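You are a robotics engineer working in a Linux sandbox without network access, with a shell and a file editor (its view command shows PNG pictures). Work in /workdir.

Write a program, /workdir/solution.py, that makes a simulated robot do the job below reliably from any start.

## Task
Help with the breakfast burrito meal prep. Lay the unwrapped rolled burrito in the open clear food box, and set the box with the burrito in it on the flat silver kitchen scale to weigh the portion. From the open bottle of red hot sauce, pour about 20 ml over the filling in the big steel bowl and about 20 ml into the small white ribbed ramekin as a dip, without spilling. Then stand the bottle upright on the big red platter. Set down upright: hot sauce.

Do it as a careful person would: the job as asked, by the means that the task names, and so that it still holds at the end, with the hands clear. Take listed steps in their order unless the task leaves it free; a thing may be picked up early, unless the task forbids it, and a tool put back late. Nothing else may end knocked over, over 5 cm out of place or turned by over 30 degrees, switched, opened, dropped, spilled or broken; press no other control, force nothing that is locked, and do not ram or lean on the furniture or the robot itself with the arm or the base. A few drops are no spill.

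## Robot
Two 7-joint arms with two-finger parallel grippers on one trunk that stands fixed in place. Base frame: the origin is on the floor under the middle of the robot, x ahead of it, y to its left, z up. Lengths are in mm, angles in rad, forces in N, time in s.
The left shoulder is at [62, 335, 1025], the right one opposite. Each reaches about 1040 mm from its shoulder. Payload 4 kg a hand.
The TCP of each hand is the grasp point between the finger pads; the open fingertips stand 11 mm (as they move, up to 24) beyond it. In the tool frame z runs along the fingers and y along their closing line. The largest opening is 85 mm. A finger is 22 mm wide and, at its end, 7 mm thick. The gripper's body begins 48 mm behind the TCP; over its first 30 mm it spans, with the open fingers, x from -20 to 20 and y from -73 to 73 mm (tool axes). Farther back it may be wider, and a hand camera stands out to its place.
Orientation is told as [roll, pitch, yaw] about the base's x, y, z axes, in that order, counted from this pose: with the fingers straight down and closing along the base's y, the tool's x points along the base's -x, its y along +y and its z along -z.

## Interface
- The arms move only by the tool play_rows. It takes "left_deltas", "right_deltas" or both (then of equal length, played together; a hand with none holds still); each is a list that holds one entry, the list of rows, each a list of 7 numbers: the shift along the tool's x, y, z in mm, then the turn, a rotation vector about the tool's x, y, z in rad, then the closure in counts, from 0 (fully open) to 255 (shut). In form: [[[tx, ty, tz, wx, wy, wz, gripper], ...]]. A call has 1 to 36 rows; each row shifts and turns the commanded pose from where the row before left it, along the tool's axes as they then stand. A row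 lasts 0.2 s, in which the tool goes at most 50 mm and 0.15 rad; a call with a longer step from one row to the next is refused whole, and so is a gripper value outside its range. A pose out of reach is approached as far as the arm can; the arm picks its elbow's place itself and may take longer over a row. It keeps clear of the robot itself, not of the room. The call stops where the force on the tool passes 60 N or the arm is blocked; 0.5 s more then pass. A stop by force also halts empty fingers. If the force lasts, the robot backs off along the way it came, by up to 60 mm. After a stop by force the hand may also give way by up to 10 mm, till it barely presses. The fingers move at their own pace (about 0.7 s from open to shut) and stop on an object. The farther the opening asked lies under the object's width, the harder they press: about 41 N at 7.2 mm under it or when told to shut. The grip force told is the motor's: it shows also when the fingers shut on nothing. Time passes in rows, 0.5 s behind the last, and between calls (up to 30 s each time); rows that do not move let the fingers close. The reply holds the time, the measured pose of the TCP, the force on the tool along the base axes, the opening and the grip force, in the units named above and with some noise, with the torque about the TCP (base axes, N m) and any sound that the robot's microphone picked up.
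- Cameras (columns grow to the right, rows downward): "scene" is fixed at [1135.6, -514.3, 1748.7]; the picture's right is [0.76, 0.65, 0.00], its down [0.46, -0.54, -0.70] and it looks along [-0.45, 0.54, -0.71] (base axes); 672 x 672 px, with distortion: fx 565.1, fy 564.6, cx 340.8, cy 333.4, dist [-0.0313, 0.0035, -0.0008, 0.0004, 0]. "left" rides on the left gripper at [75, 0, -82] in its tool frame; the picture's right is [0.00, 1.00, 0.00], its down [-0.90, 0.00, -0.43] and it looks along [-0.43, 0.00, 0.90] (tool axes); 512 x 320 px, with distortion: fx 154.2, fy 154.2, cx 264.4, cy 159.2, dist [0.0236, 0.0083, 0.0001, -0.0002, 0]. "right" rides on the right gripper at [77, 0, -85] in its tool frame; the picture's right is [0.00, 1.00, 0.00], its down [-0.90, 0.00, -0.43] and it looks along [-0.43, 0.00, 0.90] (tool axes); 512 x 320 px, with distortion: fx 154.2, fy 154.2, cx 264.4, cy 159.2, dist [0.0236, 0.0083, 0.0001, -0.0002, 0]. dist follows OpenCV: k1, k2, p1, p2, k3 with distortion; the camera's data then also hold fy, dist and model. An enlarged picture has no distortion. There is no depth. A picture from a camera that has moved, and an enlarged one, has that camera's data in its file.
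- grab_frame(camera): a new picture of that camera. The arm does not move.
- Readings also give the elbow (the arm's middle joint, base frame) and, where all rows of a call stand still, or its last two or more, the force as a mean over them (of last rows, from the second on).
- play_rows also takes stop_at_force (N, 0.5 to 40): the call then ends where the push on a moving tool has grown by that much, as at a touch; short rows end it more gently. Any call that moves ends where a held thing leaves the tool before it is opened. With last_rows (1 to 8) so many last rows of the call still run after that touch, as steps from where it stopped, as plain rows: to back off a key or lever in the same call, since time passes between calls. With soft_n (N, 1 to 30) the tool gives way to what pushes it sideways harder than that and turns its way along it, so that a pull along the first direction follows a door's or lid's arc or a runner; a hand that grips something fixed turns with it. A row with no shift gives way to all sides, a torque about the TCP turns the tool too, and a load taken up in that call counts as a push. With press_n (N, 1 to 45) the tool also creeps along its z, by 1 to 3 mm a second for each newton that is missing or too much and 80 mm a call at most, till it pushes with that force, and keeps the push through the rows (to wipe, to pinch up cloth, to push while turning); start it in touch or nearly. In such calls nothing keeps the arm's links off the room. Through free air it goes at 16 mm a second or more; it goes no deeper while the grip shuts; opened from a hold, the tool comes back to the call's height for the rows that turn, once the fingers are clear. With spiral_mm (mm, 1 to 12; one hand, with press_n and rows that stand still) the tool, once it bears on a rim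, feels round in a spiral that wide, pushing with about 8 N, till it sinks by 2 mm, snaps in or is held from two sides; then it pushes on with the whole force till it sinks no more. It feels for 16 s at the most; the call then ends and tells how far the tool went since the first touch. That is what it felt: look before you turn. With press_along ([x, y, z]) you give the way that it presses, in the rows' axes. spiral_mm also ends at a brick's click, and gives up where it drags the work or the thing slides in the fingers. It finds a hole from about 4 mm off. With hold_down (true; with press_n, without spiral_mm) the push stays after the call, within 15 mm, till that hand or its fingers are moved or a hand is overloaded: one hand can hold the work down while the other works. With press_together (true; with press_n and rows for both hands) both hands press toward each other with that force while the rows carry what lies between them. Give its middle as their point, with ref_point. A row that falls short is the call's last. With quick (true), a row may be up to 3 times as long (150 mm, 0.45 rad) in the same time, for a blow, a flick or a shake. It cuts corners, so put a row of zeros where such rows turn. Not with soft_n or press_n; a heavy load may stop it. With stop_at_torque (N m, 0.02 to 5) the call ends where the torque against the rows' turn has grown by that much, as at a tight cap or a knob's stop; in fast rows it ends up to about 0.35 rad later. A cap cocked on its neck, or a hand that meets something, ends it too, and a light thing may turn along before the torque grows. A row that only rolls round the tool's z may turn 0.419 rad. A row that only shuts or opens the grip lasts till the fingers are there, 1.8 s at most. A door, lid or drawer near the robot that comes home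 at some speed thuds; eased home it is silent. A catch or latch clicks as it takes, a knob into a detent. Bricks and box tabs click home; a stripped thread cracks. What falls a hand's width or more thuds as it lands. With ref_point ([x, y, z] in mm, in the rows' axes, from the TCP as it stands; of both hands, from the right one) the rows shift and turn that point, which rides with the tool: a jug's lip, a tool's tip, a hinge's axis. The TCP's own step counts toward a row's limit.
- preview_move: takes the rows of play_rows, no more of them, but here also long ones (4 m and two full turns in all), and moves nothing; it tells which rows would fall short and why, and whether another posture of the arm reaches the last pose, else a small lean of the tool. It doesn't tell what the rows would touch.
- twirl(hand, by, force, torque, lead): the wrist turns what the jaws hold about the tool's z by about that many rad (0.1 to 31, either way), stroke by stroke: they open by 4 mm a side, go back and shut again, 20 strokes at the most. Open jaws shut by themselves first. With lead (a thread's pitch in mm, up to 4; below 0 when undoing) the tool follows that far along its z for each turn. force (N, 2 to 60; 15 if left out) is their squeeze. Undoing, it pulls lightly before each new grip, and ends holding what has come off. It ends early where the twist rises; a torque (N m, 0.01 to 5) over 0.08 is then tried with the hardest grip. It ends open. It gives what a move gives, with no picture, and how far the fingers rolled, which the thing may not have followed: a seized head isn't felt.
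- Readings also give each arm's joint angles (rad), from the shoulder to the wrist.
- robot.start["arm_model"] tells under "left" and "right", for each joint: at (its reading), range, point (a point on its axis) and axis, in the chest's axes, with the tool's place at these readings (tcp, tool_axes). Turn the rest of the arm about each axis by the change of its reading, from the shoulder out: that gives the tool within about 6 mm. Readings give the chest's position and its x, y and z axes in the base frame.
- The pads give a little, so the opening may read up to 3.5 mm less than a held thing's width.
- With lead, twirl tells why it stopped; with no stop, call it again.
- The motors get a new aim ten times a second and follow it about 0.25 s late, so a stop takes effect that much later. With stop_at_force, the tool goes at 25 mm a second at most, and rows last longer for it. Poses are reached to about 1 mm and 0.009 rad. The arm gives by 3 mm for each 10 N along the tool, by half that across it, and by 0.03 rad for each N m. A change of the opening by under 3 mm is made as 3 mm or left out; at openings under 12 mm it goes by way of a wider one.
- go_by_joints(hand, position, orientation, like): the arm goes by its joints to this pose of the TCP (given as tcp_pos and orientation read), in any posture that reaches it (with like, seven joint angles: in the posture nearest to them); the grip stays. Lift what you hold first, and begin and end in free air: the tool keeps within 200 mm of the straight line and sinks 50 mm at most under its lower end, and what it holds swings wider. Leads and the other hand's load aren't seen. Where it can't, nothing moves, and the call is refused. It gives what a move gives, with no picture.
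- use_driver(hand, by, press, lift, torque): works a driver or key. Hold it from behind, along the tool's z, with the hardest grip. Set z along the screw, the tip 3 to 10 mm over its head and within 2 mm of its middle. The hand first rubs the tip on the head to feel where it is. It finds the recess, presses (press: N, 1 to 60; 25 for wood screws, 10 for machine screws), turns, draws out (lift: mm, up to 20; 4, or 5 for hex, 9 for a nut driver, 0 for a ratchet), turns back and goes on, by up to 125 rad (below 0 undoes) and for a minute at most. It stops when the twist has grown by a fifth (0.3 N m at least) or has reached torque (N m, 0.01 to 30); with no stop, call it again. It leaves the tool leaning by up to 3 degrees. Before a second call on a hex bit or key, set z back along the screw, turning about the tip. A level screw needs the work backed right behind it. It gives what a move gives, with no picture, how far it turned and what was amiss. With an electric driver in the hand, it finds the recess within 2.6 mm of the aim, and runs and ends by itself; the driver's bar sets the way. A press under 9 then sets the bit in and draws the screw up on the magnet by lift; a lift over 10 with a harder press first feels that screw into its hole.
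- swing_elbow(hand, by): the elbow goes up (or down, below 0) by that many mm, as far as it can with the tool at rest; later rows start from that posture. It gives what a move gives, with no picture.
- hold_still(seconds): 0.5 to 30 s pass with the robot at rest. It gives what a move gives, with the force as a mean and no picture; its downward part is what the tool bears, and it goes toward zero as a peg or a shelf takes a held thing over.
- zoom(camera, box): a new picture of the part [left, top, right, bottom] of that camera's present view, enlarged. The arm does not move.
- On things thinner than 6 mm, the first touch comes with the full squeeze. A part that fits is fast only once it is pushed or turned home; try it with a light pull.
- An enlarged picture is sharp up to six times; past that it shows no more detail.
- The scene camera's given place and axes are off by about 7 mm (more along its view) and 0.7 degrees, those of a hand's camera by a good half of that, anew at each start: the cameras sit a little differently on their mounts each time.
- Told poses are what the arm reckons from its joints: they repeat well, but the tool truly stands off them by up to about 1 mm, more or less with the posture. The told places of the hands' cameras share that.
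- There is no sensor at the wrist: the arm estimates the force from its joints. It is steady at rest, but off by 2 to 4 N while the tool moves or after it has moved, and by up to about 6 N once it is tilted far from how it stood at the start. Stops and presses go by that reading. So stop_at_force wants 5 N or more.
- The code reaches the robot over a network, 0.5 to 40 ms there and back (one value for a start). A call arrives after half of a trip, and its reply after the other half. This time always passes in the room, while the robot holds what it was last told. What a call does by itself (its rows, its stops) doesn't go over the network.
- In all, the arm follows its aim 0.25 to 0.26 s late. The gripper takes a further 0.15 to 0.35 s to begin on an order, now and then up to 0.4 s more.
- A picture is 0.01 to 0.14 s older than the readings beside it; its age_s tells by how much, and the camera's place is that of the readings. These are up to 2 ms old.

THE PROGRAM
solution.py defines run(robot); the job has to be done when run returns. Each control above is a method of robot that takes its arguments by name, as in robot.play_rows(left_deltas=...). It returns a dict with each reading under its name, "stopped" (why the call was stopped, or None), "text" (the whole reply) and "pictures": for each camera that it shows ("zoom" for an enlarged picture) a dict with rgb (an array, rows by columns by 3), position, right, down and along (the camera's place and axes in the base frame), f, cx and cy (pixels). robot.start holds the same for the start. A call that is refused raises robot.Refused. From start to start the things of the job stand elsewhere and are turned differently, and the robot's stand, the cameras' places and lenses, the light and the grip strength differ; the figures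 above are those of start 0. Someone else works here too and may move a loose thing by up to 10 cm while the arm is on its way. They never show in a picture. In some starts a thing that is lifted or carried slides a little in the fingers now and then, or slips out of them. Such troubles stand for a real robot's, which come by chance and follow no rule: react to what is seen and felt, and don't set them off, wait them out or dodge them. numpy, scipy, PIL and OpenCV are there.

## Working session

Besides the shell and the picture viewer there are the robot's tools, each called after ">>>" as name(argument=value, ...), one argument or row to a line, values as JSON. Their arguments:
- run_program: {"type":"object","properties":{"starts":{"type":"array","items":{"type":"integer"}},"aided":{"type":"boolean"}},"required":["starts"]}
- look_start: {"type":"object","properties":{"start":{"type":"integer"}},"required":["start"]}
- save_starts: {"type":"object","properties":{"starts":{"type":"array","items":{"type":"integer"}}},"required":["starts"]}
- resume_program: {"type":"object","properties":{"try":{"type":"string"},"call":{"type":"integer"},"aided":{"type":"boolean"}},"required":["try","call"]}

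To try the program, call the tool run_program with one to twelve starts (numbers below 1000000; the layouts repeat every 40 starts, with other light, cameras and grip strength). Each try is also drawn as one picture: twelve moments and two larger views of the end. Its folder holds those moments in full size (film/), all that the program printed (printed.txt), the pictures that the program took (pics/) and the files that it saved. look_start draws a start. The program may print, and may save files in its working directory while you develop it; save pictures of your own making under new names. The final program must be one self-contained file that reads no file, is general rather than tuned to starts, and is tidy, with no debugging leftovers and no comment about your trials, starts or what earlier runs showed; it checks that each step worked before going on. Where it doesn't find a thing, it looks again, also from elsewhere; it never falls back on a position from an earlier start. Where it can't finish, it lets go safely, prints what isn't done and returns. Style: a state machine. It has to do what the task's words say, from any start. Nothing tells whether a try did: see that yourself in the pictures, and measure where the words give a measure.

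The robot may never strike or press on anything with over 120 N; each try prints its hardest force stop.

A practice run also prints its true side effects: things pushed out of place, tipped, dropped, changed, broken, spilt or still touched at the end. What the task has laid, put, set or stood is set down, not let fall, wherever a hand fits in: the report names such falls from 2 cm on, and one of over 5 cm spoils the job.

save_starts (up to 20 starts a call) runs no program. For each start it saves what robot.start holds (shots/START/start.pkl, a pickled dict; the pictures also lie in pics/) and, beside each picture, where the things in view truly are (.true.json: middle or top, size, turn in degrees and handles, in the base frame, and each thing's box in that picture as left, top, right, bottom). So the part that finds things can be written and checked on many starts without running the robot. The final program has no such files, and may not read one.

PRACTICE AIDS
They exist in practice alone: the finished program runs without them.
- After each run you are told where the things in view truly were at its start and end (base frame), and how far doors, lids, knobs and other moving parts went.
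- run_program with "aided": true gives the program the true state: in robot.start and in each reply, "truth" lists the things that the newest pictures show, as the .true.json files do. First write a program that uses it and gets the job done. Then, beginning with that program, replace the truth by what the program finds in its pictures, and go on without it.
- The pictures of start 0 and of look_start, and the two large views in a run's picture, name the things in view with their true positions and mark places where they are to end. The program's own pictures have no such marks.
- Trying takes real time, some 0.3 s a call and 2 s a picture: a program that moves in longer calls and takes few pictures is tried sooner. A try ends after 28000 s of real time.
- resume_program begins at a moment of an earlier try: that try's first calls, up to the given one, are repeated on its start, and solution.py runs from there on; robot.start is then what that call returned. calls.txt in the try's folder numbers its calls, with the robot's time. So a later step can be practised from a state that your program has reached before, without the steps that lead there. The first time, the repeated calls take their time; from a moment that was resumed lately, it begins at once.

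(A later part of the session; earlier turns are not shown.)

```bash
cd /workdir && cat src/b_vision.py
```

```text
# ---------------------------------------------------------------------- vision

NECK_GRAIN = 0.25       # mm per sample on the bottle's neck
LEAST_SEEN = 0.6        # a trait of which less is in sight counts for less


def redness(rgb):
    """About 0.7 on sauce and red plastic, near 0 on everything pale."""
    red, green, blue = np.moveaxis(rgb, -1, 0)
    return (red - green - np.abs(green - blue) / 2) / (red + 10)


def ramp(values, low, high):
    return np.clip((values - low) / (high - low), 0, 1)


def edge_map(rgb, grain, faint=0.004):
    """Edges as complex numbers: twice their direction, and a strength up to 1."""
    level = cv2.GaussianBlur(np.log(rgb + 20), (0, 0), 0.9 / grain)
    dx, dy = (cv2.Sobel(level, -1, *order) / (8 * grain) for order in ((1, 0), (0, 1)))
    xx, xy, yy = (cv2.GaussianBlur(part.mean(axis=2), (0, 0), 1.1) for part in (dx * dx, dx * dy, dy * dy))
    return (xx - yy + 2j * xy) / (xx + yy + faint ** 2)


def bold_edge_map(rgb, grain):
    return edge_map(rgb, grain, faint=0.035)


def glint_map(rgb, grain):
    """Strong edges of any direction, as on the thread of a glass neck."""
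    return ramp(np.abs(bold_edge_map(rgb, grain)), 0.1, 0.6)


def busy_map(rgb, grain):
    level = np.log(rgb.mean(axis=2) + 20)
    detail = np.abs(cv2.GaussianBlur(level, (0, 0), 1.5 / grain) - cv2.GaussianBlur(level, (0, 0), 6 / grain))
    return ramp(cv2.GaussianBlur(detail, (0, 0), 3 / grain), 0.015, 0.06)


def red_map(rgb, grain):
    return ramp(redness(rgb), 0.2, 0.4)


def warm_map(rgb, grain):
    red, green, blue = np.moveaxis(rgb, -1, 0)
    return ramp((green - blue) / (green + 10), 0.15, 0.35) * (red > green)


def pale_map(rgb, grain):
    colourless = ramp(rgb.min(axis=2) / (rgb.max(axis=2) + 5), 0.45, 0.65)
    return colourless * ramp(rgb.max(axis=2), 40, 70)


def tortilla_map(rgb, grain):
    """Pale, and yellower than what is round it."""
    yellowness = np.clip((rgb[..., 1] - rgb[..., 2]) / (rgb[..., 1] + 10), -0.1, 0.2)
    return pale_map(rgb, grain) * ramp(yellowness - cv2.blur(yellowness, (int(120 / grain),) * 2), 0.005, 0.03)


class Camera:
    """A camera's place and lens."""

    def __init__(self, picture, shift=None):
        self.lens = picture
        self.size = np.array(np.shape(picture["rgb"])[1::-1])
        self.position = np.array(picture["position"], float)
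        self.axes = np.array([picture[key] for key in ("right", "down", "along")], float)
        if shift:
            before, after = shift
            self.position = after.at(before.local(self.position))
            self.axes = self.axes @ before.R @ after.R.T

    def project(self, points):
        """The pixels of the points; those out of view come to lie outside the picture."""
        x, y, depth = np.moveaxis((points - self.position) @ self.axes.T, -1, 0)
        x, y = (np.clip(value / np.maximum(depth, 1e-3), -8, 8) for value in (x, y))
        if self.lens.get("dist") is not None:
            k1, k2, p1, p2, k3 = self.lens["dist"]
            r2 = np.minimum(x * x + y * y, 4)
            gain = 1 + k1 * r2 + k2 * r2 ** 2 + k3 * r2 ** 3
            x, y = (x * gain + 2 * p1 * x * y + p2 * (r2 + 2 * x * x),
                    y * gain + 2 * p2 * x * y + p1 * (r2 + 2 * y * y))
        f = self.lens["f"]
        return np.stack([self.lens["cx"] + f * x, self.lens["cy"] + self.lens.get("fy", f) * y], -1)

    def box_round(self, points):
        """The part of the picture that holds the points: left, top, right, bottom."""
        pixels = self.project(points)
        low = np.clip(pixels.min(axis=0), 0, self.size - 60)
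        return [*low, *np.clip(pixels.max(axis=0), low + 60, self.size)]


class View(Camera):
    """A picture with its camera."""

    def __init__(self, picture):
        super().__init__(picture)
        self.rgb = np.asarray(picture["rgb"], np.float32)
        self.seen = np.ones(self.rgb.shape[:2], np.float32)

    def hide(self, points):
        """Mark what lies behind the hull of the points as out of sight."""
        cv2.fillConvexPoly(self.seen, cv2.convexHull(self.project(points).astype(np.int32)), 0)

    def hide_gripper(self, pose, opening):
        inner = opening / 2 - 2
        parts = [[(13, inner, 25), (13, inner + 13, 25), (17, inner, -22), (17, inner + 24, -18)],
                 [(21, inner, -20), (21, inner + 26, -18), (21, 76, -48), (21, 76, -85), (21, 8, -75)],
                 [(22, 0, -50), (22, 45, -50), (40, 0, -85), (40, 45, -85)]]
        for part, side in product(parts, (1, -1)):
            self.hide(pose.at(np.vstack([np.array(part) * (face, side, 1) for face in (1, -1)])))

    def sample(self, points):
        """The colours at a grid of points, and whether each of them is in sight."""
        pixels = self.project(points).astype(np.float32)
        return (cv2.remap(self.rgb, pixels, None, cv2.INTER_LINEAR, borderMode=cv2.BORDER_REPLICATE),
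                cv2.remap(self.seen, pixels, None, cv2.INTER_NEAREST))


class Grid(NamedTuple):
    """A level square of points, with x along the columns and y along the rows."""
    centre: np.ndarray
    cells: int          # from the centre to the edge
    grain: float

    def points(self):
        x, y = np.meshgrid(*[np.arange(-self.cells, self.cells + 1) * self.grain] * 2)
        return self.centre + np.stack([x, y, 0 * x], -1)


class Flat(NamedTuple):
    """A cue at points on one level of a thing. At weight 1 it must be there, at -1 it must not."""
    cue: object
    weight: float
    height: float
    points: np.ndarray
    normals: np.ndarray = None

    def moved(self, x, y):
        return self._replace(points=self.points + (x, y, 0))

    def reach(self, grain):
        return int(np.linalg.norm(self.points, axis=1).max() / grain) + 2

    def stamps(self, yaw, grain):
        """Correlation kernels: one for the points, two more for an outline's direction."""
        cells, reach = (self.points @ about(UP, yaw).T)[:, :2] / grain, self.reach(grain)
        values = [np.ones(len(cells))]
        if self.normals is not None:
            doubled = 2 * (bearing(self.normals.T) + yaw)
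            values += [np.cos(doubled), np.sin(doubled)]
        kernels = np.zeros((len(values), 2 * reach + 1, 2 * reach + 1), np.float32)
        corner = np.floor(cells).astype(int)
        for offset, (kernel, value) in product(product((0, 1), repeat=2), zip(kernels, values)):
            column, row = (corner + offset + reach).T
            np.add.at(kernel, (row, column), value * np.prod(1 - np.abs(cells - corner - offset), axis=1))
        return kernels / len(cells)

    def shares(self, view, grid, yaws):
        """How much of the cue shows, for the thing at each yaw and each cell of the grid."""
        border, split = self.reach(grid.grain), 3 if grid.grain > 2 else 1
        size = 2 * (grid.cells + border) + 1
        plane = Grid(grid.centre + UP * self.height, size * split // 2, grid.grain / split)
        rgb, seen = view.sample(plane.points())
        cue = self.cue(rgb, plane.grain) * seen
        seen, *maps = (cv2.resize(part.astype(np.float32), (size, size), interpolation=cv2.INTER_AREA)
                       for part in ([seen, cue] if self.normals is None else [seen, cue.real, cue.imag]))
        for yaw in yaws:
            kernels = self.stamps(yaw, grid.grain)
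            share = sum(cv2.filter2D(part, -1, kernel) for part, kernel in zip(maps, kernels[-len(maps):]))
            share /= np.maximum(LEAST_SEEN, cv2.filter2D(seen, -1, kernels[0]))
            yield share[border:-border, border:-border]


class Facing(NamedTuple):
    """A cue along a curve on a round thing, told as: toward the camera, to the side, up."""
    cue: object
    weight: float
    curve: np.ndarray

    def shares(self, view, grid, yaws):
        feet = grid.points()
        toward = (view.position - feet) * (1, 1, 0)
        toward /= np.linalg.norm(toward, axis=-1, keepdims=True) + 1e-9
        axes = np.stack([toward, np.cross(UP, toward), 0 * toward + UP], -2)
        pixels = view.project(feet[:, :, None] + self.curve @ axes)
        column, row = np.moveaxis(np.clip(pixels + 1.5, 0, view.size + 1).astype(int), -1, 0)
        seen, values = (np.pad(part, 1)[row, column] for part in (view.seen, self.cue(view.rgb, 1.0)))
        if np.iscomplexobj(values):
            values = -(values * np.exp(-2j * bearing(np.gradient(pixels, axis=2).T).T)).real
        yield (values * seen).mean(axis=2) / np.maximum(LEAST_SEEN, seen.mean(axis=2))


def outline(weight, height, size, corner):
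    return Flat(edge_map, weight, height, *oblong(size, corner, 1.0))


def circle(weight, height, radius):
    return outline(weight, height, (2 * radius, 2 * radius), radius)


def patch(cue, weight, height, size, corner, depth=np.inf):
    """An oblong, or the band of that depth inside its edge."""
    insets = np.arange(0, min(depth, min(size) / 2 - 1), 1.5)
    rings = [oblong(np.array(size) - 2 * inset, max(corner - inset, 0.1), 1.5)[0] for inset in insets]
    return Flat(cue, weight, height, np.vstack(rings))


def disc(cue, weight, height, outer, inner=0):
    return patch(cue, weight, height, (2 * outer, 2 * outer), outer, outer - inner)


def arcs(cue, weight, heights, radius, span):
    """The near part of rings round an upright thing, to span degrees on either side."""
    angles = rad(np.linspace(-span, span, 9 if len(heights) == 1 else 5))
    return Facing(cue, weight, np.array([radius * heading(a) + UP * z for z in heights for a in angles]))


def flank(weight, low, high, aside):
    return Facing(bold_edge_map, weight, np.array([[0, aside, z] for z in np.linspace(low, high, 7)]))


class Model(NamedTuple):
    shape: list         # traits that fix where the thing is
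    marks: list         # further traits that tell it from other things
    period: float       # the turn after which it looks the same; 0 if it is round
    enough: float       # the least score that counts as a find


MODELS = {
    "platter": Model([disc(red_map, 1.0, 20, 190), disc(red_map, -0.8, 24, 225, 200)], [], 0, 0.5),
    "bowl": Model([disc(warm_map, 1.0, FILLING - COUNTER, 100), circle(0.7, BOWL_RIM - COUNTER, BOWL_RADIUS - 3)],
                  [disc(busy_map, 1.0, FILLING - COUNTER, 100)], 0, 0.45),
    "scale": Model([outline(1.0, 17, SCALE_SIZE, 18), patch(pale_map, 0.7, 18, (200, 150), 10)],
                   [patch(busy_map, 0.9, 18, (20, 110), 5).moved(-86, -15),
                    patch(busy_map, -0.9, 18, (110, 130), 10)], 2 * np.pi, 0.5),
    "ramekin": Model([circle(1.0, RAMEKIN_HEIGHT - 2, RAMEKIN_RADIUS), circle(0.9, RAMEKIN_HEIGHT - 2, 38),
                      disc(pale_map, 1.0, RAMEKIN_HEIGHT, 44, 38)], [], 0, 0.5),
    "box": Model([outline(1.0, BOX_HEIGHT - 2, (159, 87), 22), outline(0.6, 2, BOX_FLOOR, 14)],
                 [patch(pale_map, 1.0, 30, (140, 70), 14), patch(busy_map, -0.9, 30, (140, 70), 14)], np.pi, 0.4),
    "burrito": Model([patch(tortilla_map, 1.0, 24, (96, 40), 14), patch(tortilla_map, -0.8, 20, (135, 80), 30, 10),
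                      outline(0.7, 22, BURRITO_SIZE, 16)], [patch(red_map, 0.6, 20, (140, 85), 30, 12)], np.pi, 0.4),
    "bottle": Model([arcs(red_map, 0.9, (12, 28, 44), BOTTLE_RADIUS, 55),
                     arcs(bold_edge_map, 0.4, (2,), BOTTLE_RADIUS - 1, 60),
                     flank(0.6, 10, 85, BOTTLE_RADIUS), flank(0.6, 10, 85, -BOTTLE_RADIUS),
                     arcs(red_map, 0.6, (COLLAR_HEIGHT,), COLLAR_RADIUS, 75),
                     arcs(bold_edge_map, 0.5, (COLLAR_HEIGHT - 3,), COLLAR_RADIUS, 75),
                     arcs(glint_map, 0.9, (173, 177, 181), 11, 60),
                     arcs(bold_edge_map, 0.5, (BOTTLE_HEIGHT - 1,), 10, 160)], [], 0, 0.05),
}


def scores(view, traits, grid, yaws):
    """How well the traits fit at each yaw and each cell of the grid."""
    total = np.ones((len(yaws), 2 * grid.cells + 1, 2 * grid.cells + 1), np.float32)
    for trait in traits:
        for layer, share in zip(total, trait.shares(view, grid, yaws)):
            layer *= 1 - max(trait.weight, 0) + trait.weight * np.clip(share, 0, 1)
    return total


def peak(total, grid, yaws):
    layer, row, column = np.unravel_index(total.argmax(), total.shape)
    return float(total.max()), Place(grid.points()[row, column], yaws[layer])


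def candidates(view, name, grid, allowed, count=3):
    """The places on the grid that look most like the thing, as (score, place)."""
    model, points = MODELS[name], grid.points()
    yaws = np.arange(0, model.period, rad(6)) if model.period else [0.0]
    total = scores(view, model.shape + model.marks, grid, yaws) * allowed(points)
    found = []
    for _ in range(count):
        found.append(peak(total, grid, yaws))
        total *= np.linalg.norm(points - found[-1][1].p, axis=-1) > 90
    return found


def fit(view, name, guess, radius):
    """The best fit of the thing's shape near a guess, as (score, place)."""
    model, score, place = MODELS[name], 0.0, guess
    for reach, grain, turns in ((radius, 3.0, range(-90, 90, 5)), (6, 1.0, range(-4, 5))):
        grid, yaws = Grid(place.p, int(reach / grain), grain), place.yaw + rad(turns if model.period else [0])
        score, place = peak(scores(view, model.shape, grid, yaws), grid, yaws)
    return score, place


def mount_error(view, pose):
    """How far a hand camera sits off its told place, in tool axes, by the pale sides of the open finger pads."""
    top, inner, outer, root = 11.0, 43.6, 49.6, -26.0
    run = np.arange(root + 2, 0, 2)
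    edges = ([(inner, z, 1, 0) for z in run] + [(outer, z, -1, 0) for z in run]
             + [(y, root, 0, 1) for y in np.linspace(inner + 1, outer - 1, 8)])
    pairs = [[pose.at((top, side * (y + step * dy), z + step * dz)) for y, z, dy, dz in edges for side in (1, -1)]
             for step in (0.7, -0.7)]
    best = np.zeros(3)
    for step, count in ((1.2, 14), (0.3, 4)):
        errors = best + step * np.array(list(product(range(-count, count + 1), repeat=3)))
        pale, dark = (view.sample(points - errors[:, None] @ pose.R.T)[0].sum(axis=2) + 10 for points in pairs)
        contrast = np.tanh(2 * np.log(pale / dark)).mean(axis=1)
        best = errors[contrast.argmax()]
    return best if contrast.max() > 0.5 else np.zeros(3)


def spoon_bearing(view, bowl):
    """The direction in which the dark handle of the spoon crosses the bowl's rim."""
    angles, radii = np.meshgrid(rad(np.arange(0, 360, 2)), np.arange(125, 185, 5), indexing="ij")
    grid = np.stack([radii * np.cos(angles), radii * np.sin(angles), spoon_height(radii) - 12 - bowl.p[2]], -1)
    rgb, seen = view.sample(bowl.p + grid)
    darkness = ((1 - ramp(rgb.max(axis=2) / np.median(rgb.max(axis=2)), 0.4, 0.9)) * seen).mean(axis=1)
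    return angles[np.argmax(sum(np.roll(darkness, k) for k in range(-2, 3))), 0]


def spoon_height(radius):
    return BOWL_RIM + (SPOON_TOP - BOWL_RIM) * (radius - 110) / (SPOON_REACH - 110)


class Neck:
    """The neck of the bottle in the hand, seen from the side."""

    def __init__(self, view, collar, axis):
        self.view, self.axis = view, axis
        self.across = np.cross(collar - view.position, axis)
        self.across /= np.linalg.norm(self.across)
        angles, heights = rad(np.arange(-50, 51, 4))[:, None], np.arange(-45, 24, NECK_GRAIN)
        arc = COLLAR_RADIUS * (np.sin(angles) * self.across + np.cos(angles) * np.cross(self.across, axis))
        profile = self.red(collar + heights[:, None, None] * axis + arc).mean(axis=1)
        lags = np.abs(np.arange(-9, 9.1, NECK_GRAIN))
        inside, outside = lags < 2.4, lags > 5
        band = np.convolve(profile, inside / inside.sum() - outside / outside.sum(), "same")
        best = np.argmax(band - np.abs(heights) / 150)
        self.found, self.slide = band[best] > 0.3, heights[best]
        self.collar = collar + self.slide * axis

    def red(self, points):
        rgb, seen = self.view.sample(points)
        return ((redness(cv2.GaussianBlur(rgb, (0, 0), 1)) > 0.33) * seen).astype(np.uint8)

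    def sauce_gap(self):
        """How far short of the collar the sauce in the tipped bottle ends."""
        depths, offsets = np.arange(10, 60, NECK_GRAIN), np.arange(-25, 25, NECK_GRAIN)
        glass = np.abs(offsets) < np.interp(depths, (30, 64), (11, BOTTLE_RADIUS))[:, None]
        red = self.red(self.collar - depths[:, None, None] * self.axis + offsets[:, None] * self.across) * glass
        _, labels = cv2.connectedComponents(red)
        sauce = np.isin(labels, np.setdiff1d(labels[depths > 52], 0))
        return depths[sauce.sum(axis=1) * NECK_GRAIN > 0.7].min(initial=depths[-1])
```

```bash
cd /workdir && cat src/c_plan.py
```

```text
# -------------------------------------------------------------------- planning

BOX_OPENING, LOADED_OPENING, BURRITO_OPENING = 40.0, 28.0, 72.0
BOTTLE_PITCH, BOTTLE_GRIP = rad(15), 80.0
FOOTPRINTS = {  # upright posts that cover a thing: along its length, radius, height
    "platter": [(0, 205, PLATTER_RIM - COUNTER)],
    "bowl": [(0, BOWL_RADIUS + 3, BOWL_RIM - COUNTER)]
    + [(r, 18, spoon_height(r) - COUNTER) for r in np.linspace(120, SPOON_REACH - 15, 5)],
    "scale": [(x, 102, PAN - COUNTER + 3) for x in (-35, 35)],
    "ramekin": [(0, RAMEKIN_RADIUS, RAMEKIN_HEIGHT)],
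    "burrito": [(x, 26, BURRITO_HEIGHT + 2) for x in (-28, 0, 28)],
    "bottle": [(0, BOTTLE_RADIUS, BOTTLE_HEIGHT)],
    "box": [(x, 49, BOX_HEIGHT) for x in (-38, 0, 38)],
}


def hand_balls(opening):
    fingers = [[0, side * (opening / 2 + y), z, radius]
               for side in (1, -1) for y, z, radius in ((4, 10, 11), (10, -20, 15))]
    return np.vstack([HAND_BALLS, fingers])


class Load(NamedTuple):
    """A thing in the hand: the grasp, and the place from which it was taken."""
    name: str
    grasp: Pose
    source: Place

    def pose_for(self, place):
        return self.grasp.carrying(self.source, place)

    def point(self, height):
        """A point over the thing's foot, in tool axes."""
        return self.grasp.local(self.source.p + UP * height)

    def balls(self, opening):
        """Balls in tool axes that stand for the hand and the thing."""
        if self.name == "bottle":
            centres = np.outer((20, 50, 80, 110, 145, 170), UP)
            radii = np.where(centres[:, 2] < 115, BOTTLE_RADIUS, COLLAR_RADIUS + 2)
        else:
            centres = oblong(BOX_RIM if self.name == "box" else BURRITO_SIZE, 15, 30)[0]
            radii = np.zeros(len(centres))
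        return np.vstack([hand_balls(opening), np.c_[self.grasp.local(self.source.at(centres)), radii]])

    def slid(self, rise):
        """The load once it has slid up between the pads by that much."""
        return self._replace(grasp=self.grasp.moved(-rise * UP))


UPRIGHT_BOTTLE = Load("bottle", Pose(UP * BOTTLE_GRIP, tool_axes(0, BOTTLE_PITCH)), Place(np.zeros(3)))


class Layout(dict):
    """The last seen place of each thing that stands somewhere."""

    def settled(self, name, place):
        """The place, at the height of what the thing would stand on there."""
        z = COUNTER
        if name in ("box", "burrito", "bottle"):
            for base, radius, top in (("platter", 180, PLATTER_FLOOR), ("scale", 90, PAN)):
                if base in self and flat_distance(place.p, self[base].p) < radius:
                    z = top
        return Place(at_height(place.p, z), place.yaw)

    def is_free(self, name, points):
        """Whether a thing that has not been handled yet could be at each of the points."""
        earlier = () if name == "burrito" else NAMES[:NAMES.index(name)]
        others = Layout({other: self[other] for other in earlier if other in self})
        free = np.ones(points.shape[:-1], bool)
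        for x, y, radius, _ in others.posts()[1:]:
            free &= np.hypot(points[..., 0] - x, points[..., 1] - y) > radius + (20 if radius > 50 else 0)
        return free

    def boxed(self):
        """Whether the burrito lies in the box."""
        box = self["box"]
        along, across, _ = np.abs((self["burrito"].p - box.p) @ about(UP, box.yaw))
        return along < 35 and across < 22 and abs(wrap(self["burrito"].yaw - box.yaw, np.pi)) < rad(30)

    def pan(self):
        return at_height(self["scale"].at([PAN_OFFSET, 0, 0]), PAN)

    def posts(self, without=(), floor=COUNTER):
        """What is in the way, as rows of x, y, radius and top."""
        posts = [[0, 0, 1e5, floor]]
        for name, place in self.items():
            if name not in without:
                posts += [[*place.at([x, 0, 0])[:2], radius, place.p[2] + height]
                          for x, radius, height in FOOTPRINTS[name]]
        return np.array(posts)

    def with_(self, **places):
        return Layout({**self, **places})


def clearance(pose, balls, posts):
    centres = pose.at(balls[:, :3])[:, None]
    beside = np.maximum(0, np.linalg.norm(centres[..., :2] - posts[:, :2], axis=-1) - posts[:, 2])
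    return (np.hypot(beside, np.maximum(0, centres[..., 2] - posts[:, 3])) - balls[:, 3:]).min()


def hardship(arm, poses, balls, posts):
    """The cost of poses by how near they come to the arm's limits and to other things."""
    total = 0.0
    for pose in poses:
        total += arm.strain(pose)
        gap = clearance(pose, balls, posts) if total < np.inf else 0
        if gap <= 0:
            return np.inf
        total += 3 * max(0, 1 - gap / 22) ** 2
    return total


def cheapest(options, what):
    """Of (cost, option) pairs, the option of least cost."""
    cost, option = min(options, key=lambda pair: pair[0], default=(np.inf, None))
    if cost == np.inf:
        raise Trouble(f"found no way to {what}")
    return option


def route(arm, goal, balls, posts, margin):
    """The lowest way up, across and down to the goal that stays clear by the margin."""
    start = arm.aim
    for z in np.arange(max(start.p[2], goal.p[2]), 1400, 8):
        a, b = (arm.within_reach(Pose(at_height(pose.p, z), pose.R)) for pose in (start, goal))
        if all(clearance(a.toward(b, part), balls, posts) >= margin for part in np.linspace(0, 1, 25)):
            return [a, b, goal]
    raise Trouble("found no free way")


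def look_pose(arm, point, swerve=0.0):
    """A pose whose camera looks steeply down on the point, past the fingers."""
    azimuth = arm.azimuth_of(point) + swerve
    axes = tool_axes(azimuth, rad(48))
    camera = at_height(point, max(point[2] + 270, 1250)) - 130 * heading(azimuth)
    return arm.within_reach(Pose(camera - axes @ CAMERA_MOUNT, axes))


def overview_pose(arm, point):
    """A pose whose camera looks straight down from high over the point."""
    axes = tool_axes(arm.azimuth_of(point), rad(60))
    return arm.within_reach(Pose(at_height(point, COUNTER + 490) - axes @ CAMERA_MOUNT, axes))


def rest_pose(arm):
    azimuth = arm.sign * rad(55)
    return Pose(at_height(arm.shoulder + 400 * heading(azimuth), 1230), tool_axes(azimuth, rad(65)))


def box_pinches(box, walls, pitches):
    """Poses that pinch the middle of a wall at the rim, leaning with the wall."""
    for wall, way, pitch in product(walls, (1, -1), pitches):
        outward = box.yaw + wall * np.pi / 2
        axes = about(heading(outward + np.pi / 2), BOX_DRAFT) @ tool_axes(outward + way * np.pi / 2, rad(pitch))
        height = BOX_HEIGHT + np.interp(pitch, (50, 65), (-4, 2))
        yield pitch, Pose(box.p + heading(outward) * (BOX_RIM[wall % 2] / 2 - 4) + UP * height, axes)


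def burrito_grasps(burrito):
    for way, pitch in product((0, np.pi), (72, 65, 58)):
        yield pitch, Pose(burrito.p + UP * 33, tool_axes(burrito.yaw + way, rad(pitch)))


def laying_poses(grasp, box):
    """The poses that hold a burrito, gripped by its middle, just over the box's floor."""
    for way in (0, np.pi):
        turn = about(UP, box.yaw + way - bearing(grasp.R[:, 2]))
        yield Pose(box.p + UP * (BOX_HEIGHT - 14), turn @ grasp.R)


def plan_box_pinch(arm, layout, loaded):
    posts = layout.posts(without=("box", "burrito") if loaded else ("box",))
    walls, pitches = ((1, 3), (78, 70, 62, 54)) if loaded else (range(4), (70, 60, 50, 42, 35))
    for pitch, pinch in box_pinches(layout["box"], walls, pitches):
        cost = hardship(arm, [pinch, pinch.moved(UP * 30)], hand_balls(BOX_OPENING), posts)
        yield cost + ((pitches[0] - pitch) / 25) ** 2, pinch


def plan_burrito_grasp(arm, layout):
    posts = layout.posts(without=("burrito", "platter"))
    for pitch, grasp in burrito_grasps(layout["burrito"]):
        cost = hardship(arm, [grasp], hand_balls(BURRITO_OPENING), posts) + ((72 - pitch) / 12) ** 2
        yield cost + min(arm.strain(pose) for pose in laying_poses(grasp, layout["box"])), grasp


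def plan_stage(arm, layout, load):
    """Places for the box on the platter, from which the burrito is best laid into it."""
    middle, burrito = at_height(layout["platter"].p, PLATTER_FLOOR), layout["burrito"]
    floor = oblong(BOX_FLOOR, 14, 20)[0]
    posts = layout.posts(without=("platter",))
    balls = load.balls(BOX_OPENING)
    away = bearing(middle - burrito.p)
    for distance, aside, yaw in product((20, 45, 70), (-0.7, 0, 0.7), rad(np.arange(0, 360, 15))):
        place = Place(middle + distance * heading(away + aside), yaw)
        overhang = np.linalg.norm(place.at(floor) - middle, axis=1).max() - PLATTER_FLAT
        pose = load.pose_for(place)
        cost = hardship(arm, [pose.moved(UP * 22)], balls, posts) if overhang < 0 else np.inf
        if cost < np.inf:
            cost += min(option[0] for option in plan_burrito_grasp(arm, layout.with_(box=place)))
            cost += 0.5 * wrap(bearing(pose.R[:, 2]) - arm.azimuth_of(middle)) ** 2
            yield cost + max(0, 1 + overhang / 30) ** 2, place


def plan_weighing(arm, layout, load):
    posts = layout.posts(without=("scale",))
    for quarter in range(4):
        place = Place(layout.pan(), layout["scale"].yaw + quarter * np.pi / 2)
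        pose = load.pose_for(place)
        cost = hardship(arm, [pose], hand_balls(LOADED_OPENING), posts)
        yield cost + 0.5 * wrap(bearing(pose.R[:, 2]) - arm.azimuth_of(place.p)) ** 2, place


def plan_bottle_grasp(arm, layout, foot):
    """Level grasps of the bottle at that place, with room to come in and to lift."""
    posts = layout.posts(without=("bottle",))
    for swerve in rad(np.arange(-90, 91, 10)):
        grasp = Pose(foot + UP * BOTTLE_GRIP, tool_axes(arm.azimuth_of(foot) + swerve, BOTTLE_PITCH))
        cost = hardship(arm, [grasp, grasp.back(40), grasp.back(75)], hand_balls(FULL_OPENING), posts)
        cost += hardship(arm, [grasp.moved(UP * rise) for rise in (30, 60)], hand_balls(2 * BOTTLE_RADIUS), posts)
        yield cost + 2 * swerve ** 2, grasp


class Pour(NamedTuple):
    """A way to tip the bottle so that its mouth comes down over a spot."""
    spot: np.ndarray
    azimuth: float      # of the fingers while the bottle is upright
    aside: float        # from that azimuth to the direction in which the bottle tips

    def pose(self, tilt, load):
        tilt, ahead = rad(tilt), self.azimuth + self.aside
        axes = about(heading(ahead + np.pi / 2), tilt) @ tool_axes(self.azimuth, BOTTLE_PITCH)
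        short = 8 + (BOTTLE_HEIGHT - BOTTLE_GRIP) * (1 - np.sin(min(tilt, np.pi / 2)))
        rise = (BOTTLE_HEIGHT - 25) * max(0, np.cos(tilt))
        return Pose(self.spot - short * heading(ahead) + rise * UP - axes @ load.point(BOTTLE_HEIGHT), axes)

    def way(self, arm, load, tilts):
        return [arm.within_reach(self.pose(tilt, load)) if tilt < 60 else self.pose(tilt, load) for tilt in tilts]


def pour_spots(layout, vessel):
    """Points over the vessel for the bottle's mouth, as (cost, point)."""
    place = layout[vessel]
    if vessel == "ramekin":
        return [(rise / 40, place.p + UP * (100 + rise)) for rise in (0, 20, 40, 70)]
    spots = [(radius, place.yaw + off) for radius in (50, 75) for off in rad(np.arange(45, 316, 22.5))]
    return [(rise / 40 + radius / 100, at_height(place.p + radius * heading(angle), BOWL_RIM + 65 + rise))
            for radius, angle in spots for rise in (0, 15, 35) if radius * abs(wrap(angle - place.yaw)) > 55]


def plan_pour(arm, layout, vessel, load=UPRIGHT_BOTTLE):
    balls = load.balls(2 * BOTTLE_RADIUS)
    posts = layout.posts(without=("bottle",), floor=COUNTER + 25)
    for (cost, spot), swerve, aside in product(pour_spots(layout, vessel), (-25, -10, 5, 20), (-75, -62, 62, 75)):
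        pour = Pour(spot, arm.azimuth_of(spot) + rad(swerve) * np.sign(aside), rad(aside))
        cost += hardship(arm, pour.way(arm, load, (97, 85)), balls, posts)
        if cost < np.inf:
            cost += hardship(arm, pour.way(arm, load, (65, 35, 0)), balls, posts) / 4
            yield cost + (swerve / 40) ** 2 + (75 - abs(aside)) / 30, pour
```

```bash
cd /workdir && cat src/d_job.py
```

```text
# --------------------------------------------------------------------- the job

class State(Enum):
    SURVEY = auto()
    CHOOSE = auto()
    TAKE_BOX = auto()
    STAGE_BOX = auto()
    TAKE_BURRITO = auto()
    LAY_BURRITO = auto()
    WEIGH_BOX = auto()
    TAKE_BOTTLE = auto()
    POUR = auto()
    STAND_BOTTLE = auto()
    INSPECT = auto()
    RECOVER = auto()
    FINISH = auto()


GOALS = {
    "boxed": "lay the burrito in the box",
    "weighed": "set the box on the scale",
    "bowl": "pour sauce over the filling",
    "ramekin": "pour sauce into the ramekin",
    "stood": "stand the bottle on the platter",
}
MOST_TROUBLES, MOST_VISITS = 12, 8
FREE_AIR = COUNTER + 290
OVERVIEWS = [[(-110, -280), (-110, 280)], [(60, -200), (60, 200), (-200, 0)]]   # ahead and left of the platter


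class Job:
    def __init__(self, robot):
        self.link = Link(robot)
        self.arms = [Arm(self.link, side) for side in SIDES]
        self.mounts = {arm: (self.link.picture(arm.side), arm.pose) for arm in self.arms}
        self.mount_errors = {arm: mount_error(View(picture), pose) for arm, (picture, pose) in self.mounts.items()}
        self.arm = self.arms[0]         # the one that works
        self.resting = set()
        self.layout = Layout()
        self.leads = {}                 # for each thing, other places where it may be
        self.load = None
        self.reached = set()            # goals, and "staged" once the box stands by the burrito
        self.to_keep = {}               # for each vessel, the ml to stay in the bottle after its portion

    def run(self):
        state, visits = State.SURVEY, Counter()
        while state is not State.FINISH:
            visits[state] += 1
            if state not in (State.CHOOSE, State.RECOVER) and visits[state] > MOST_VISITS:
                break
            try:
                state = getattr(self, state.name.lower())()
            except Trouble as trouble:
                print(f"{state.name}: {trouble}")
                state = State.RECOVER if visits[State.RECOVER] < MOST_TROUBLES else State.FINISH
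        self.finish()

    # ---- moving

    def use(self, arm):
        """Work with this arm, the other being out of its way."""
        for other in self.arms:
            if other is not arm and other not in self.resting:
                self.travel(rest_pose(other), other)
                self.resting.add(other)
        self.resting.discard(arm)
        self.arm = arm

    def nearer_arm(self, point):
        return min(self.arms, key=lambda arm: flat_distance(arm.shoulder, point) - 350 * (arm is self.arm))

    def best_arm(self, plan, what):
        """The arm and the option that a plan rates best, the working arm being preferred."""
        return cheapest(((cost + 1.5 * (arm is not self.arm), (arm, option))
                         for arm in self.arms for cost, option in plan(arm)), what)

    def travel(self, goal, arm=None):
        """Take the empty hand to a pose, over whatever stands between."""
        arm = arm or self.arm
        way = route(arm, goal, hand_balls(FULL_OPENING), self.layout.posts(floor=COUNTER + 70), 30)
        now, then = np.array(arm.reading("joint angles")), arm.joints(goal)
        plain = now[5] * then[5] > 0 and abs(now[6] - then[6]) < 2.8
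        if plain and arm.can_follow(way):
            arm.glide(*way)
            return
        start, end = (arm.within_reach(Pose(at_height(pose.p, max(pose.p[2], FREE_AIR)), pose.R))
                      for pose in (arm.aim, goal))
        if start.p[2] > arm.aim.p[2] + 5:
            arm.glide(start)
        try:
            arm.swing(end)
        except Trouble:
            arm.swing(rest_pose(arm))
            arm.swing(end)
        if np.linalg.norm(end.p - goal.p) > 1:
            arm.glide(goal)

    def carry(self, goal):
        """Take the load to a pose, low over whatever stands between."""
        balls = self.load.balls(self.arm.reading("width"))
        self.arm.glide(*route(self.arm, goal, balls, self.layout.posts(floor=COUNTER + 12), 14), step=25, turn=0.08)
        self.check_hold()

    def holding(self):
        width, force = self.arm.reading("width"), self.arm.reading("gripper_force")
        least, most = {"box": (3, 16), "burrito": (24, 50), "bottle": (15, 49)}[self.load.name]
        return least < width < most and force > 1.5

    def check_hold(self):
        if not self.holding():
            raise Trouble(f"the {self.load.name} is not in the fingers")

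    def lift(self, name, height):
        """Raise the thing that the fingers have closed on."""
        self.load = Load(name, self.arm.aim, self.layout.pop(name))
        self.check_hold()
        self.arm.glide(self.arm.aim.moved(UP * height), step=8)
        self.check_hold()

    def lower(self, place, slack=14.0):
        """Bring the load down on a place, till it is felt to stand; it may hang lower than thought by the slack."""
        pose = self.load.pose_for(place)
        self.arm.glide(pose.moved(UP * slack), step=10)
        if self.arm.feel(pose.moved(UP * -1.5), step=3) > slack + 2:
            raise Trouble(f"something is under the {self.load.name}")

    def release(self, place, opening, retreat):
        self.layout[self.load.name], self.load = place, None
        self.arm.grip(opening)
        self.arm.glide(*retreat(self.arm.aim), step=15)

    # ---- seeing

    def hand_view(self, points):
        """What the working hand's camera shows round the points."""
        arm, (picture, pose) = self.arm, self.mounts[self.arm]
        view = View(self.link.picture(arm.side, Camera(picture, (pose, arm.pose)).box_round(points)))
        view.position += arm.pose.R @ self.mount_errors[arm]
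        view.hide_gripper(arm.pose, arm.reading("width"))
        if self.load and self.load.name == "burrito":
            ring = self.load.source.at(oblong(np.add(BURRITO_SIZE, 10), 15, 10)[0])
            view.hide(arm.pose.at(self.load.grasp.local(np.vstack([ring + UP * 10, ring + UP * BURRITO_HEIGHT]))))
        return view

    def survey_from(self, spots):
        """Look down from spots round the platter, and note where each thing seems to be."""
        views = [View(self.link.picture("scene"))]
        self.note_leads("platter", views + [View(picture) for picture, _ in self.mounts.values()])
        platter = self.leads["platter"][0].p
        for spot in spots:
            point = Place(platter, bearing(platter)).at([*spot, 0])
            self.use(min(self.arms, key=lambda arm: flat_distance(arm.shoulder, point)))
            self.travel(overview_pose(self.arm, point))
            ahead = Place(point, self.arm.azimuth_of(point))
            views.append(self.hand_view(ahead.at([(x, y, 0) for x in (-100, 650) for y in (-330, 330)])))
        return views

    def note_leads(self, name, views):
        grid = Grid(np.array([600, 0, COUNTER]) if name == "platter" else self.layout["platter"].p, 160, 4.0)
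        found = [pair for view in views
                 for pair in candidates(view, name, grid, lambda points: self.layout.is_free(name, points))]
        found.sort(key=lambda pair: -pair[0])
        self.leads[name] = [self.layout.settled(name, place) for _, place in found]

    def sight(self, name, guess=None, radius=120):
        """Look for the thing near where it should be, from where the hand is; tell if it is there."""
        place = guess or self.layout[name]
        reach = radius + max(abs(x) + size for x, size, _ in FOOTPRINTS[name][:3])
        top = max(height for _, _, height in FOOTPRINTS[name])
        view = self.hand_view(np.vstack([place.p + oblong((2 * reach,) * 2, reach, 60)[0] + UP * z for z in (0, top)]))
        score, found = fit(view, name, place, radius)
        if self.layout.settled(name, found).p[2] != place.p[2]:
            score, found = fit(view, name, self.layout.settled(name, found), 20)
        if score < MODELS[name].enough:
            return False
        if name == "bowl":
            found = Place(found.p, guess.yaw if self.load else spoon_bearing(view, found))
        self.layout[name] = found
        return True

    def burrito_in_box(self):
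        return self.sight("burrito", self.layout["box"], 30) and self.layout.boxed()

    def guesses(self, name):
        """Places at which to look for the thing, each with a side from which to look."""
        if name in self.layout:
            place = self.layout[name]
            yield from ((place, rad(swerve)) for swerve in (0, 45, -45))
        for spots in OVERVIEWS:
            self.note_leads(name, self.survey_from(spots))
            yield from ((place, 0) for place in self.leads[name][:3])

    def locate(self, name):
        """Find the thing from close by, with an empty hand."""
        for guess, swerve in self.guesses(name):
            self.use(self.nearer_arm(guess.p))
            self.arm.set_opening(FULL_OPENING)
            self.travel(look_pose(self.arm, guess.p, swerve))
            if self.sight(name, guess):
                return
        raise Trouble(f"the {name} was not found")

    def stays(self, name, distance=15.0, turn=rad(8)):
        """Look at the thing again; tell if it is still about where it was seen."""
        before = self.layout[name]
        if not self.sight(name, before):
            raise Trouble(f"the {name} is no longer in sight")
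        after, period = self.layout[name], MODELS[name].period
        return flat_distance(before.p, after.p) < distance and (not period or abs(after.yaw - before.yaw) < turn)

    def approach(self, name, plan, opening, hover):
        """Bring a hand before the thing, following it if it is moved; give the pose that grips it."""
        for _ in range(4):
            before = self.layout[name]
            arm, grasp = self.best_arm(plan, f"grip the {name}")
            self.use(arm)
            arm.set_opening(opening)
            self.travel(hover(grasp))
            if self.stays(name):
                return grasp.carrying(before, self.layout[name])
        raise Trouble(f"the {name} does not stay in its place")

    def close_in(self, name, grasp, early=5.0):
        """Go the last of the way to a grasp, stopping at a touch."""
        self.arm.glide(grasp.back(45), step=15)
        if self.arm.feel(grasp) > early:
            self.arm.glide(self.arm.aim.back(45), step=15)
            raise Trouble(f"the fingers met something on the way to the {name}")

    # ---- the states

    def survey(self):
        views = self.survey_from(OVERVIEWS[0])
        for name in NAMES:
            self.note_leads(name, views)
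            self.layout[name] = self.leads[name][0]
        self.layout["bowl"] = Place(self.layout["bowl"].p, spoon_bearing(
            min(views, key=lambda view: np.linalg.norm(view.position - self.layout["bowl"].p)), self.layout["bowl"]))
        return State.CHOOSE

    def choose(self):
        if len(self.layout) < len(NAMES):
            return State.SURVEY
        if "boxed" not in self.reached:
            return State.TAKE_BURRITO if "staged" in self.reached else State.TAKE_BOX
        if "weighed" not in self.reached:
            return State.TAKE_BOX
        if self.vessels() or "stood" not in self.reached:
            return State.TAKE_BOTTLE
        return State.INSPECT

    def vessels(self):
        return [vessel for vessel in ("bowl", "ramekin") if vessel not in self.reached]

    def take_box(self):
        loaded = "boxed" in self.reached
        for name in ("scale", "box") if loaded else ("burrito", "platter", "box"):
            self.locate(name)
        if loaded and not self.burrito_in_box():
            self.reached.discard("boxed")
            raise Trouble("the burrito is not in the box")
        pinch = self.approach("box", lambda arm: plan_box_pinch(arm, self.layout, loaded),
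                              LOADED_OPENING if loaded else BOX_OPENING, lambda pose: pose.back(75).moved(UP * 15))
        self.close_in("box", pinch)
        self.arm.grip(0)
        self.lift("box", 25)
        return State.WEIGH_BOX if loaded else State.STAGE_BOX

    def set_box(self, place, opening):
        self.lower(place)
        self.release(place, opening, lambda pose: [pose.back(75).moved(UP * 15)])
        if not self.stays("box", 25, rad(15)):
            raise Trouble("the box is not where it was set down")

    def stage_box(self):
        place = cheapest(plan_stage(self.arm, self.layout, self.load), "set the box by the burrito")
        self.carry(self.load.pose_for(place).moved(UP * 36))
        self.set_box(place, BOX_OPENING)
        self.reached.add("staged")
        return State.CHOOSE

    def take_burrito(self):
        self.locate("burrito")
        if self.layout.boxed():
            self.reached.add("boxed")
            return State.CHOOSE
        grasp = self.approach("burrito", lambda arm: plan_burrito_grasp(arm, self.layout),
                              BURRITO_OPENING, lambda pose: pose.back(80))
        self.close_in("burrito", grasp, early=10)
        for width in np.arange(44.4, 26, -3.2):
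            self.arm.grip(width)
            if self.arm.reading("gripper_force") > 3.3:
                break
        self.lift("burrito", 30)
        return State.LAY_BURRITO

    def lay_burrito(self):
        for _ in range(4):
            poses = list(laying_poses(self.load.grasp, self.layout["box"]))
            pose = cheapest(((self.arm.strain(pose) + np.linalg.norm(turn_between(self.arm.aim.R, pose.R)), pose)
                             for pose in poses), "reach into the box")
            before = self.layout["box"]
            self.carry(pose.moved(UP * 68 - 45 * heading(bearing(pose.R[:, 2]))))
            if self.stays("box"):
                break
        else:
            raise Trouble("the box does not stay in its place")
        box = self.layout["box"]
        pose = pose.carrying(before, box)
        self.arm.glide(pose.moved(UP * 68), pose.moved(UP * 55), step=15)
        if self.arm.feel(pose, force=6) > 10:
            self.arm.glide(pose.moved(UP * 68), step=10)
            raise Trouble("the burrito met something on its way into the box")
        width = FULL_OPENING * (1 - self.arm.closure / 255)
        self.release(box, width + 6.4, lambda pose: [pose.moved(UP * 45), pose.moved(UP * 110)])
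        if not (self.sight("box") and self.burrito_in_box()):
            raise Trouble("the burrito is not seen in the box")
        self.reached.add("boxed")
        return State.CHOOSE

    def weigh_box(self):
        self.layout.pop("burrito", None)
        for _ in range(4):
            before = self.layout["scale"]
            place = cheapest(plan_weighing(self.arm, self.layout, self.load), "reach the scale")
            self.carry(self.load.pose_for(place).moved(UP * 30))
            if self.stays("scale"):
                break
        else:
            raise Trouble("the scale does not stay in its place")
        place = Place(self.layout.pan(), place.yaw + self.layout["scale"].yaw - before.yaw)
        self.layout["burrito"] = place
        self.set_box(place, LOADED_OPENING)
        self.reached.add("weighed")
        return State.CHOOSE

    def take_bottle(self):
        for name in (*self.vessels()[::-1], "bottle"):
            self.locate(name)
        pours = {arm: [min((cost for cost, _ in plan_pour(arm, self.layout, vessel)), default=np.inf)
                       for vessel in self.vessels()] for arm in self.arms}

        def plan(arm):
            later = sum(pours[arm][:1]) + min(6, sum(pours[arm][1:]))
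            return ((cost + later, grasp) for cost, grasp in plan_bottle_grasp(arm, self.layout, self.layout["bottle"].p))

        grasp = self.approach("bottle", plan, FULL_OPENING, lambda pose: pose.back(75).moved(UP * 110))
        source = self.layout["bottle"]
        self.arm.glide(grasp.back(70), step=20)
        if not self.stays("bottle", 20):
            raise Trouble("the bottle is no longer before the fingers")
        self.layout["bottle"] = source
        self.close_in("bottle", grasp)
        self.arm.grip(0)
        self.reached.discard("stood")
        self.lift("bottle", 20)
        self.watch_bottle()
        return State.POUR if self.vessels() else State.STAND_BOTTLE

    def bottle_axis(self):
        return self.arm.pose.R @ (self.load.point(1) - self.load.point(0))

    def tilt(self):
        return np.degrees(np.arccos(self.bottle_axis()[2]))

    def watch_bottle(self):
        """See that the bottle still sits well in the fingers; tell how far short of the collar the sauce ends."""
        self.check_hold()
        pose, axis = self.arm.pose, self.bottle_axis()
        collar = pose.at(self.load.point(COLLAR_HEIGHT))
        corners = [collar + up * axis + aside * pose.R[:, 1] for up in (-66, 25) for aside in (-25, 25)]
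        neck = Neck(self.hand_view(np.array(corners)), collar, axis)
        if not neck.found:
            raise Trouble("the bottle's neck is not in sight")
        if abs(neck.slide) > 3:
            self.load = self.load.slid(neck.slide)
        if abs(self.load.grasp.p[2] - self.load.source.p[2] - BOTTLE_GRIP) > 13:
            raise Trouble("the bottle has slid in the fingers")
        return neck.sauce_gap()

    def reach_vessel(self, vessel):
        """Bring the bottle, half tipped, over the vessel; give the way to pour, or None if there is none."""
        for _ in range(4):
            before = self.layout[vessel]
            balls, posts = self.load.balls(2 * BOTTLE_RADIUS), self.layout.posts(floor=COUNTER + 12)
            for _, pour in sorted(plan_pour(self.arm, self.layout, vessel, self.load), key=lambda pair: pair[0])[:40]:
                way = pour.way(self.arm, self.load, (0, 15, 30, 45, 60, 75, 90, 99))
                lead = route(self.arm, way[0], balls, posts, 14)
                if self.arm.can_follow(lead + way[1:]):
                    break
            else:
                return None
            self.arm.glide(*lead, *way[1:4], step=25, turn=0.08)
            self.watch_bottle()
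            if self.stays(vessel, 15 if vessel == "ramekin" else 25):
                return pour._replace(spot=pour.spot + self.layout[vessel].p - before.p)
            self.arm.glide(*way[2::-1], step=25, turn=0.08)
        raise Trouble(f"the {vessel} does not stay in its place")

    def tip(self, pour, *tilts):
        self.arm.glide(*pour.way(self.arm, self.load, tilts), step=25, turn=0.07)

    def gauge(self, pour):
        """Tip the bottle till the sauce creeps into its neck; give the tilt at which it does."""
        self.tip(pour, 60, 72)
        asked, last = 72.0, None
        while asked < 103:
            gap, tilt = self.watch_bottle(), self.tilt()
            if gap <= TONGUE_GAP:
                if last is None:
                    raise Trouble("the sauce cannot be made out in the bottle's neck")
                return np.interp(TONGUE_GAP, (max(gap, 12), last[0]), (tilt, last[1]))
            last = gap, tilt
            asked += np.interp(gap, (30, 34, 39, 43, 48), (0.45, 0.7, 1.4, 2.2, 4))
            self.tip(pour, asked)
        raise Trouble("no sauce comes into the bottle's neck")

    def hold_tilt(self, pour, tilt):
        """Hold the bottle at a measured tilt till it has stopped running."""
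        asked = tilt - 0.4
        self.tip(pour, asked)
        if self.watch_bottle() > TONGUE_GAP:
            raise Trouble("the sauce does not run")
        for _ in range(5):
            if abs(self.tilt() - tilt) > 0.15:
                asked += np.clip(0.8 * (tilt - self.tilt()), -0.6, 0.6)
                self.tip(pour, asked)
        self.link.wait(9)

    def pour(self):
        vessel = self.vessels()[0]
        pour = self.reach_vessel(vessel)
        if pour is None:
            return State.STAND_BOTTLE
        try:
            first = self.gauge(pour)
            self.to_keep.setdefault(vessel, np.interp(first, TONGUE_TILT, TONGUE_ML) - PORTION)
            self.hold_tilt(pour, np.interp(self.to_keep[vessel], KEPT_ML[::-1], KEPT_TILT[::-1]))
            self.tip(pour, np.interp(self.to_keep[vessel] + PORTION, TONGUE_ML[::-1], TONGUE_TILT[::-1]))
            for _ in range(5):
                self.link.wait(2)
                if self.watch_bottle() > 32:
                    break
            else:
                raise Trouble("the sauce in the bottle has not gone down by a portion")
            self.reached.add(vessel)
        finally:
            if self.holding():
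                self.tip(pour, *[tilt for tilt in (75, 60, 45, 30, 15) if tilt < self.tilt()], 0)
        return State.POUR if self.vessels() else State.STAND_BOTTLE

    def stand_bottle(self):
        foot = at_height(self.layout["platter"].p, PLATTER_FLOOR)
        turn = bearing(self.arm.aim.R[:, 2])
        grasp = cheapest(((cost + 0.5 * wrap(bearing(pose.R[:, 2]) - turn) ** 2, pose)
                          for cost, pose in plan_bottle_grasp(self.arm, self.layout, foot)), "reach the platter")
        place = Place(foot, bearing(grasp.R[:, 2]) - bearing(self.load.grasp.R[:, 2]) + self.load.source.yaw)
        self.carry(self.load.pose_for(place).moved(UP * 40))
        self.watch_bottle()
        self.lower(place)
        self.release(Place(foot), FULL_OPENING, lambda pose: [pose.back(75), pose.back(75).moved(UP * 110)])
        if not self.stays("bottle", 40):
            raise Trouble("the bottle does not stand where it was set down")
        self.reached.add("stood")
        return State.CHOOSE

    def inspect(self):
        """See that all is still as it was left."""
        for name in ("bottle", "platter", "scale", "box"):
            self.locate(name)
        facts = {"boxed": self.burrito_in_box(),
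                 "weighed": flat_distance(self.layout["box"].p, self.layout.pan()) < 35,
                 "stood": flat_distance(self.layout["bottle"].p, self.layout["platter"].p) < 90}
        self.reached -= {goal for goal, holds in facts.items() if not holds}
        return State.FINISH if all(facts.values()) else State.CHOOSE

    def recover(self):
        """Get the hand empty and clear, so that the step can be begun again."""
        self.let_go()
        return State.CHOOSE

    def let_go(self):
        """Put the load back where it was taken from, or draw away from where it has slipped to."""
        if self.load is None:
            return
        name, place = self.load.name, self.load.source
        if self.holding():
            slack = {"box": 25, "burrito": 15, "bottle": 95}[name]
            self.carry(self.load.grasp.moved(UP * (slack + 10)))
            self.lower(place, slack)
            opening = BURRITO_OPENING
        else:
            place = self.layout.settled(name, Place(self.arm.pose.at(self.load.point(0)), place.yaw))
            opening = BURRITO_SIZE[1]
        self.release(place, {"box": LOADED_OPENING, "burrito": opening, "bottle": FULL_OPENING}[name],
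                     lambda pose: [pose.back(75)])
        if name == "box" and "burrito" not in self.layout:
            self.layout["burrito"] = place

    def finish(self):
        try:
            self.let_go()
            self.travel(rest_pose(self.arm))
        except Trouble as trouble:
            print(f"FINISH: {trouble}")
        left = [text for goal, text in GOALS.items() if goal not in self.reached]
        print("Not done: " + "; ".join(left) if left else "The job is done.")


def run(robot):
    Job(robot).run()
```

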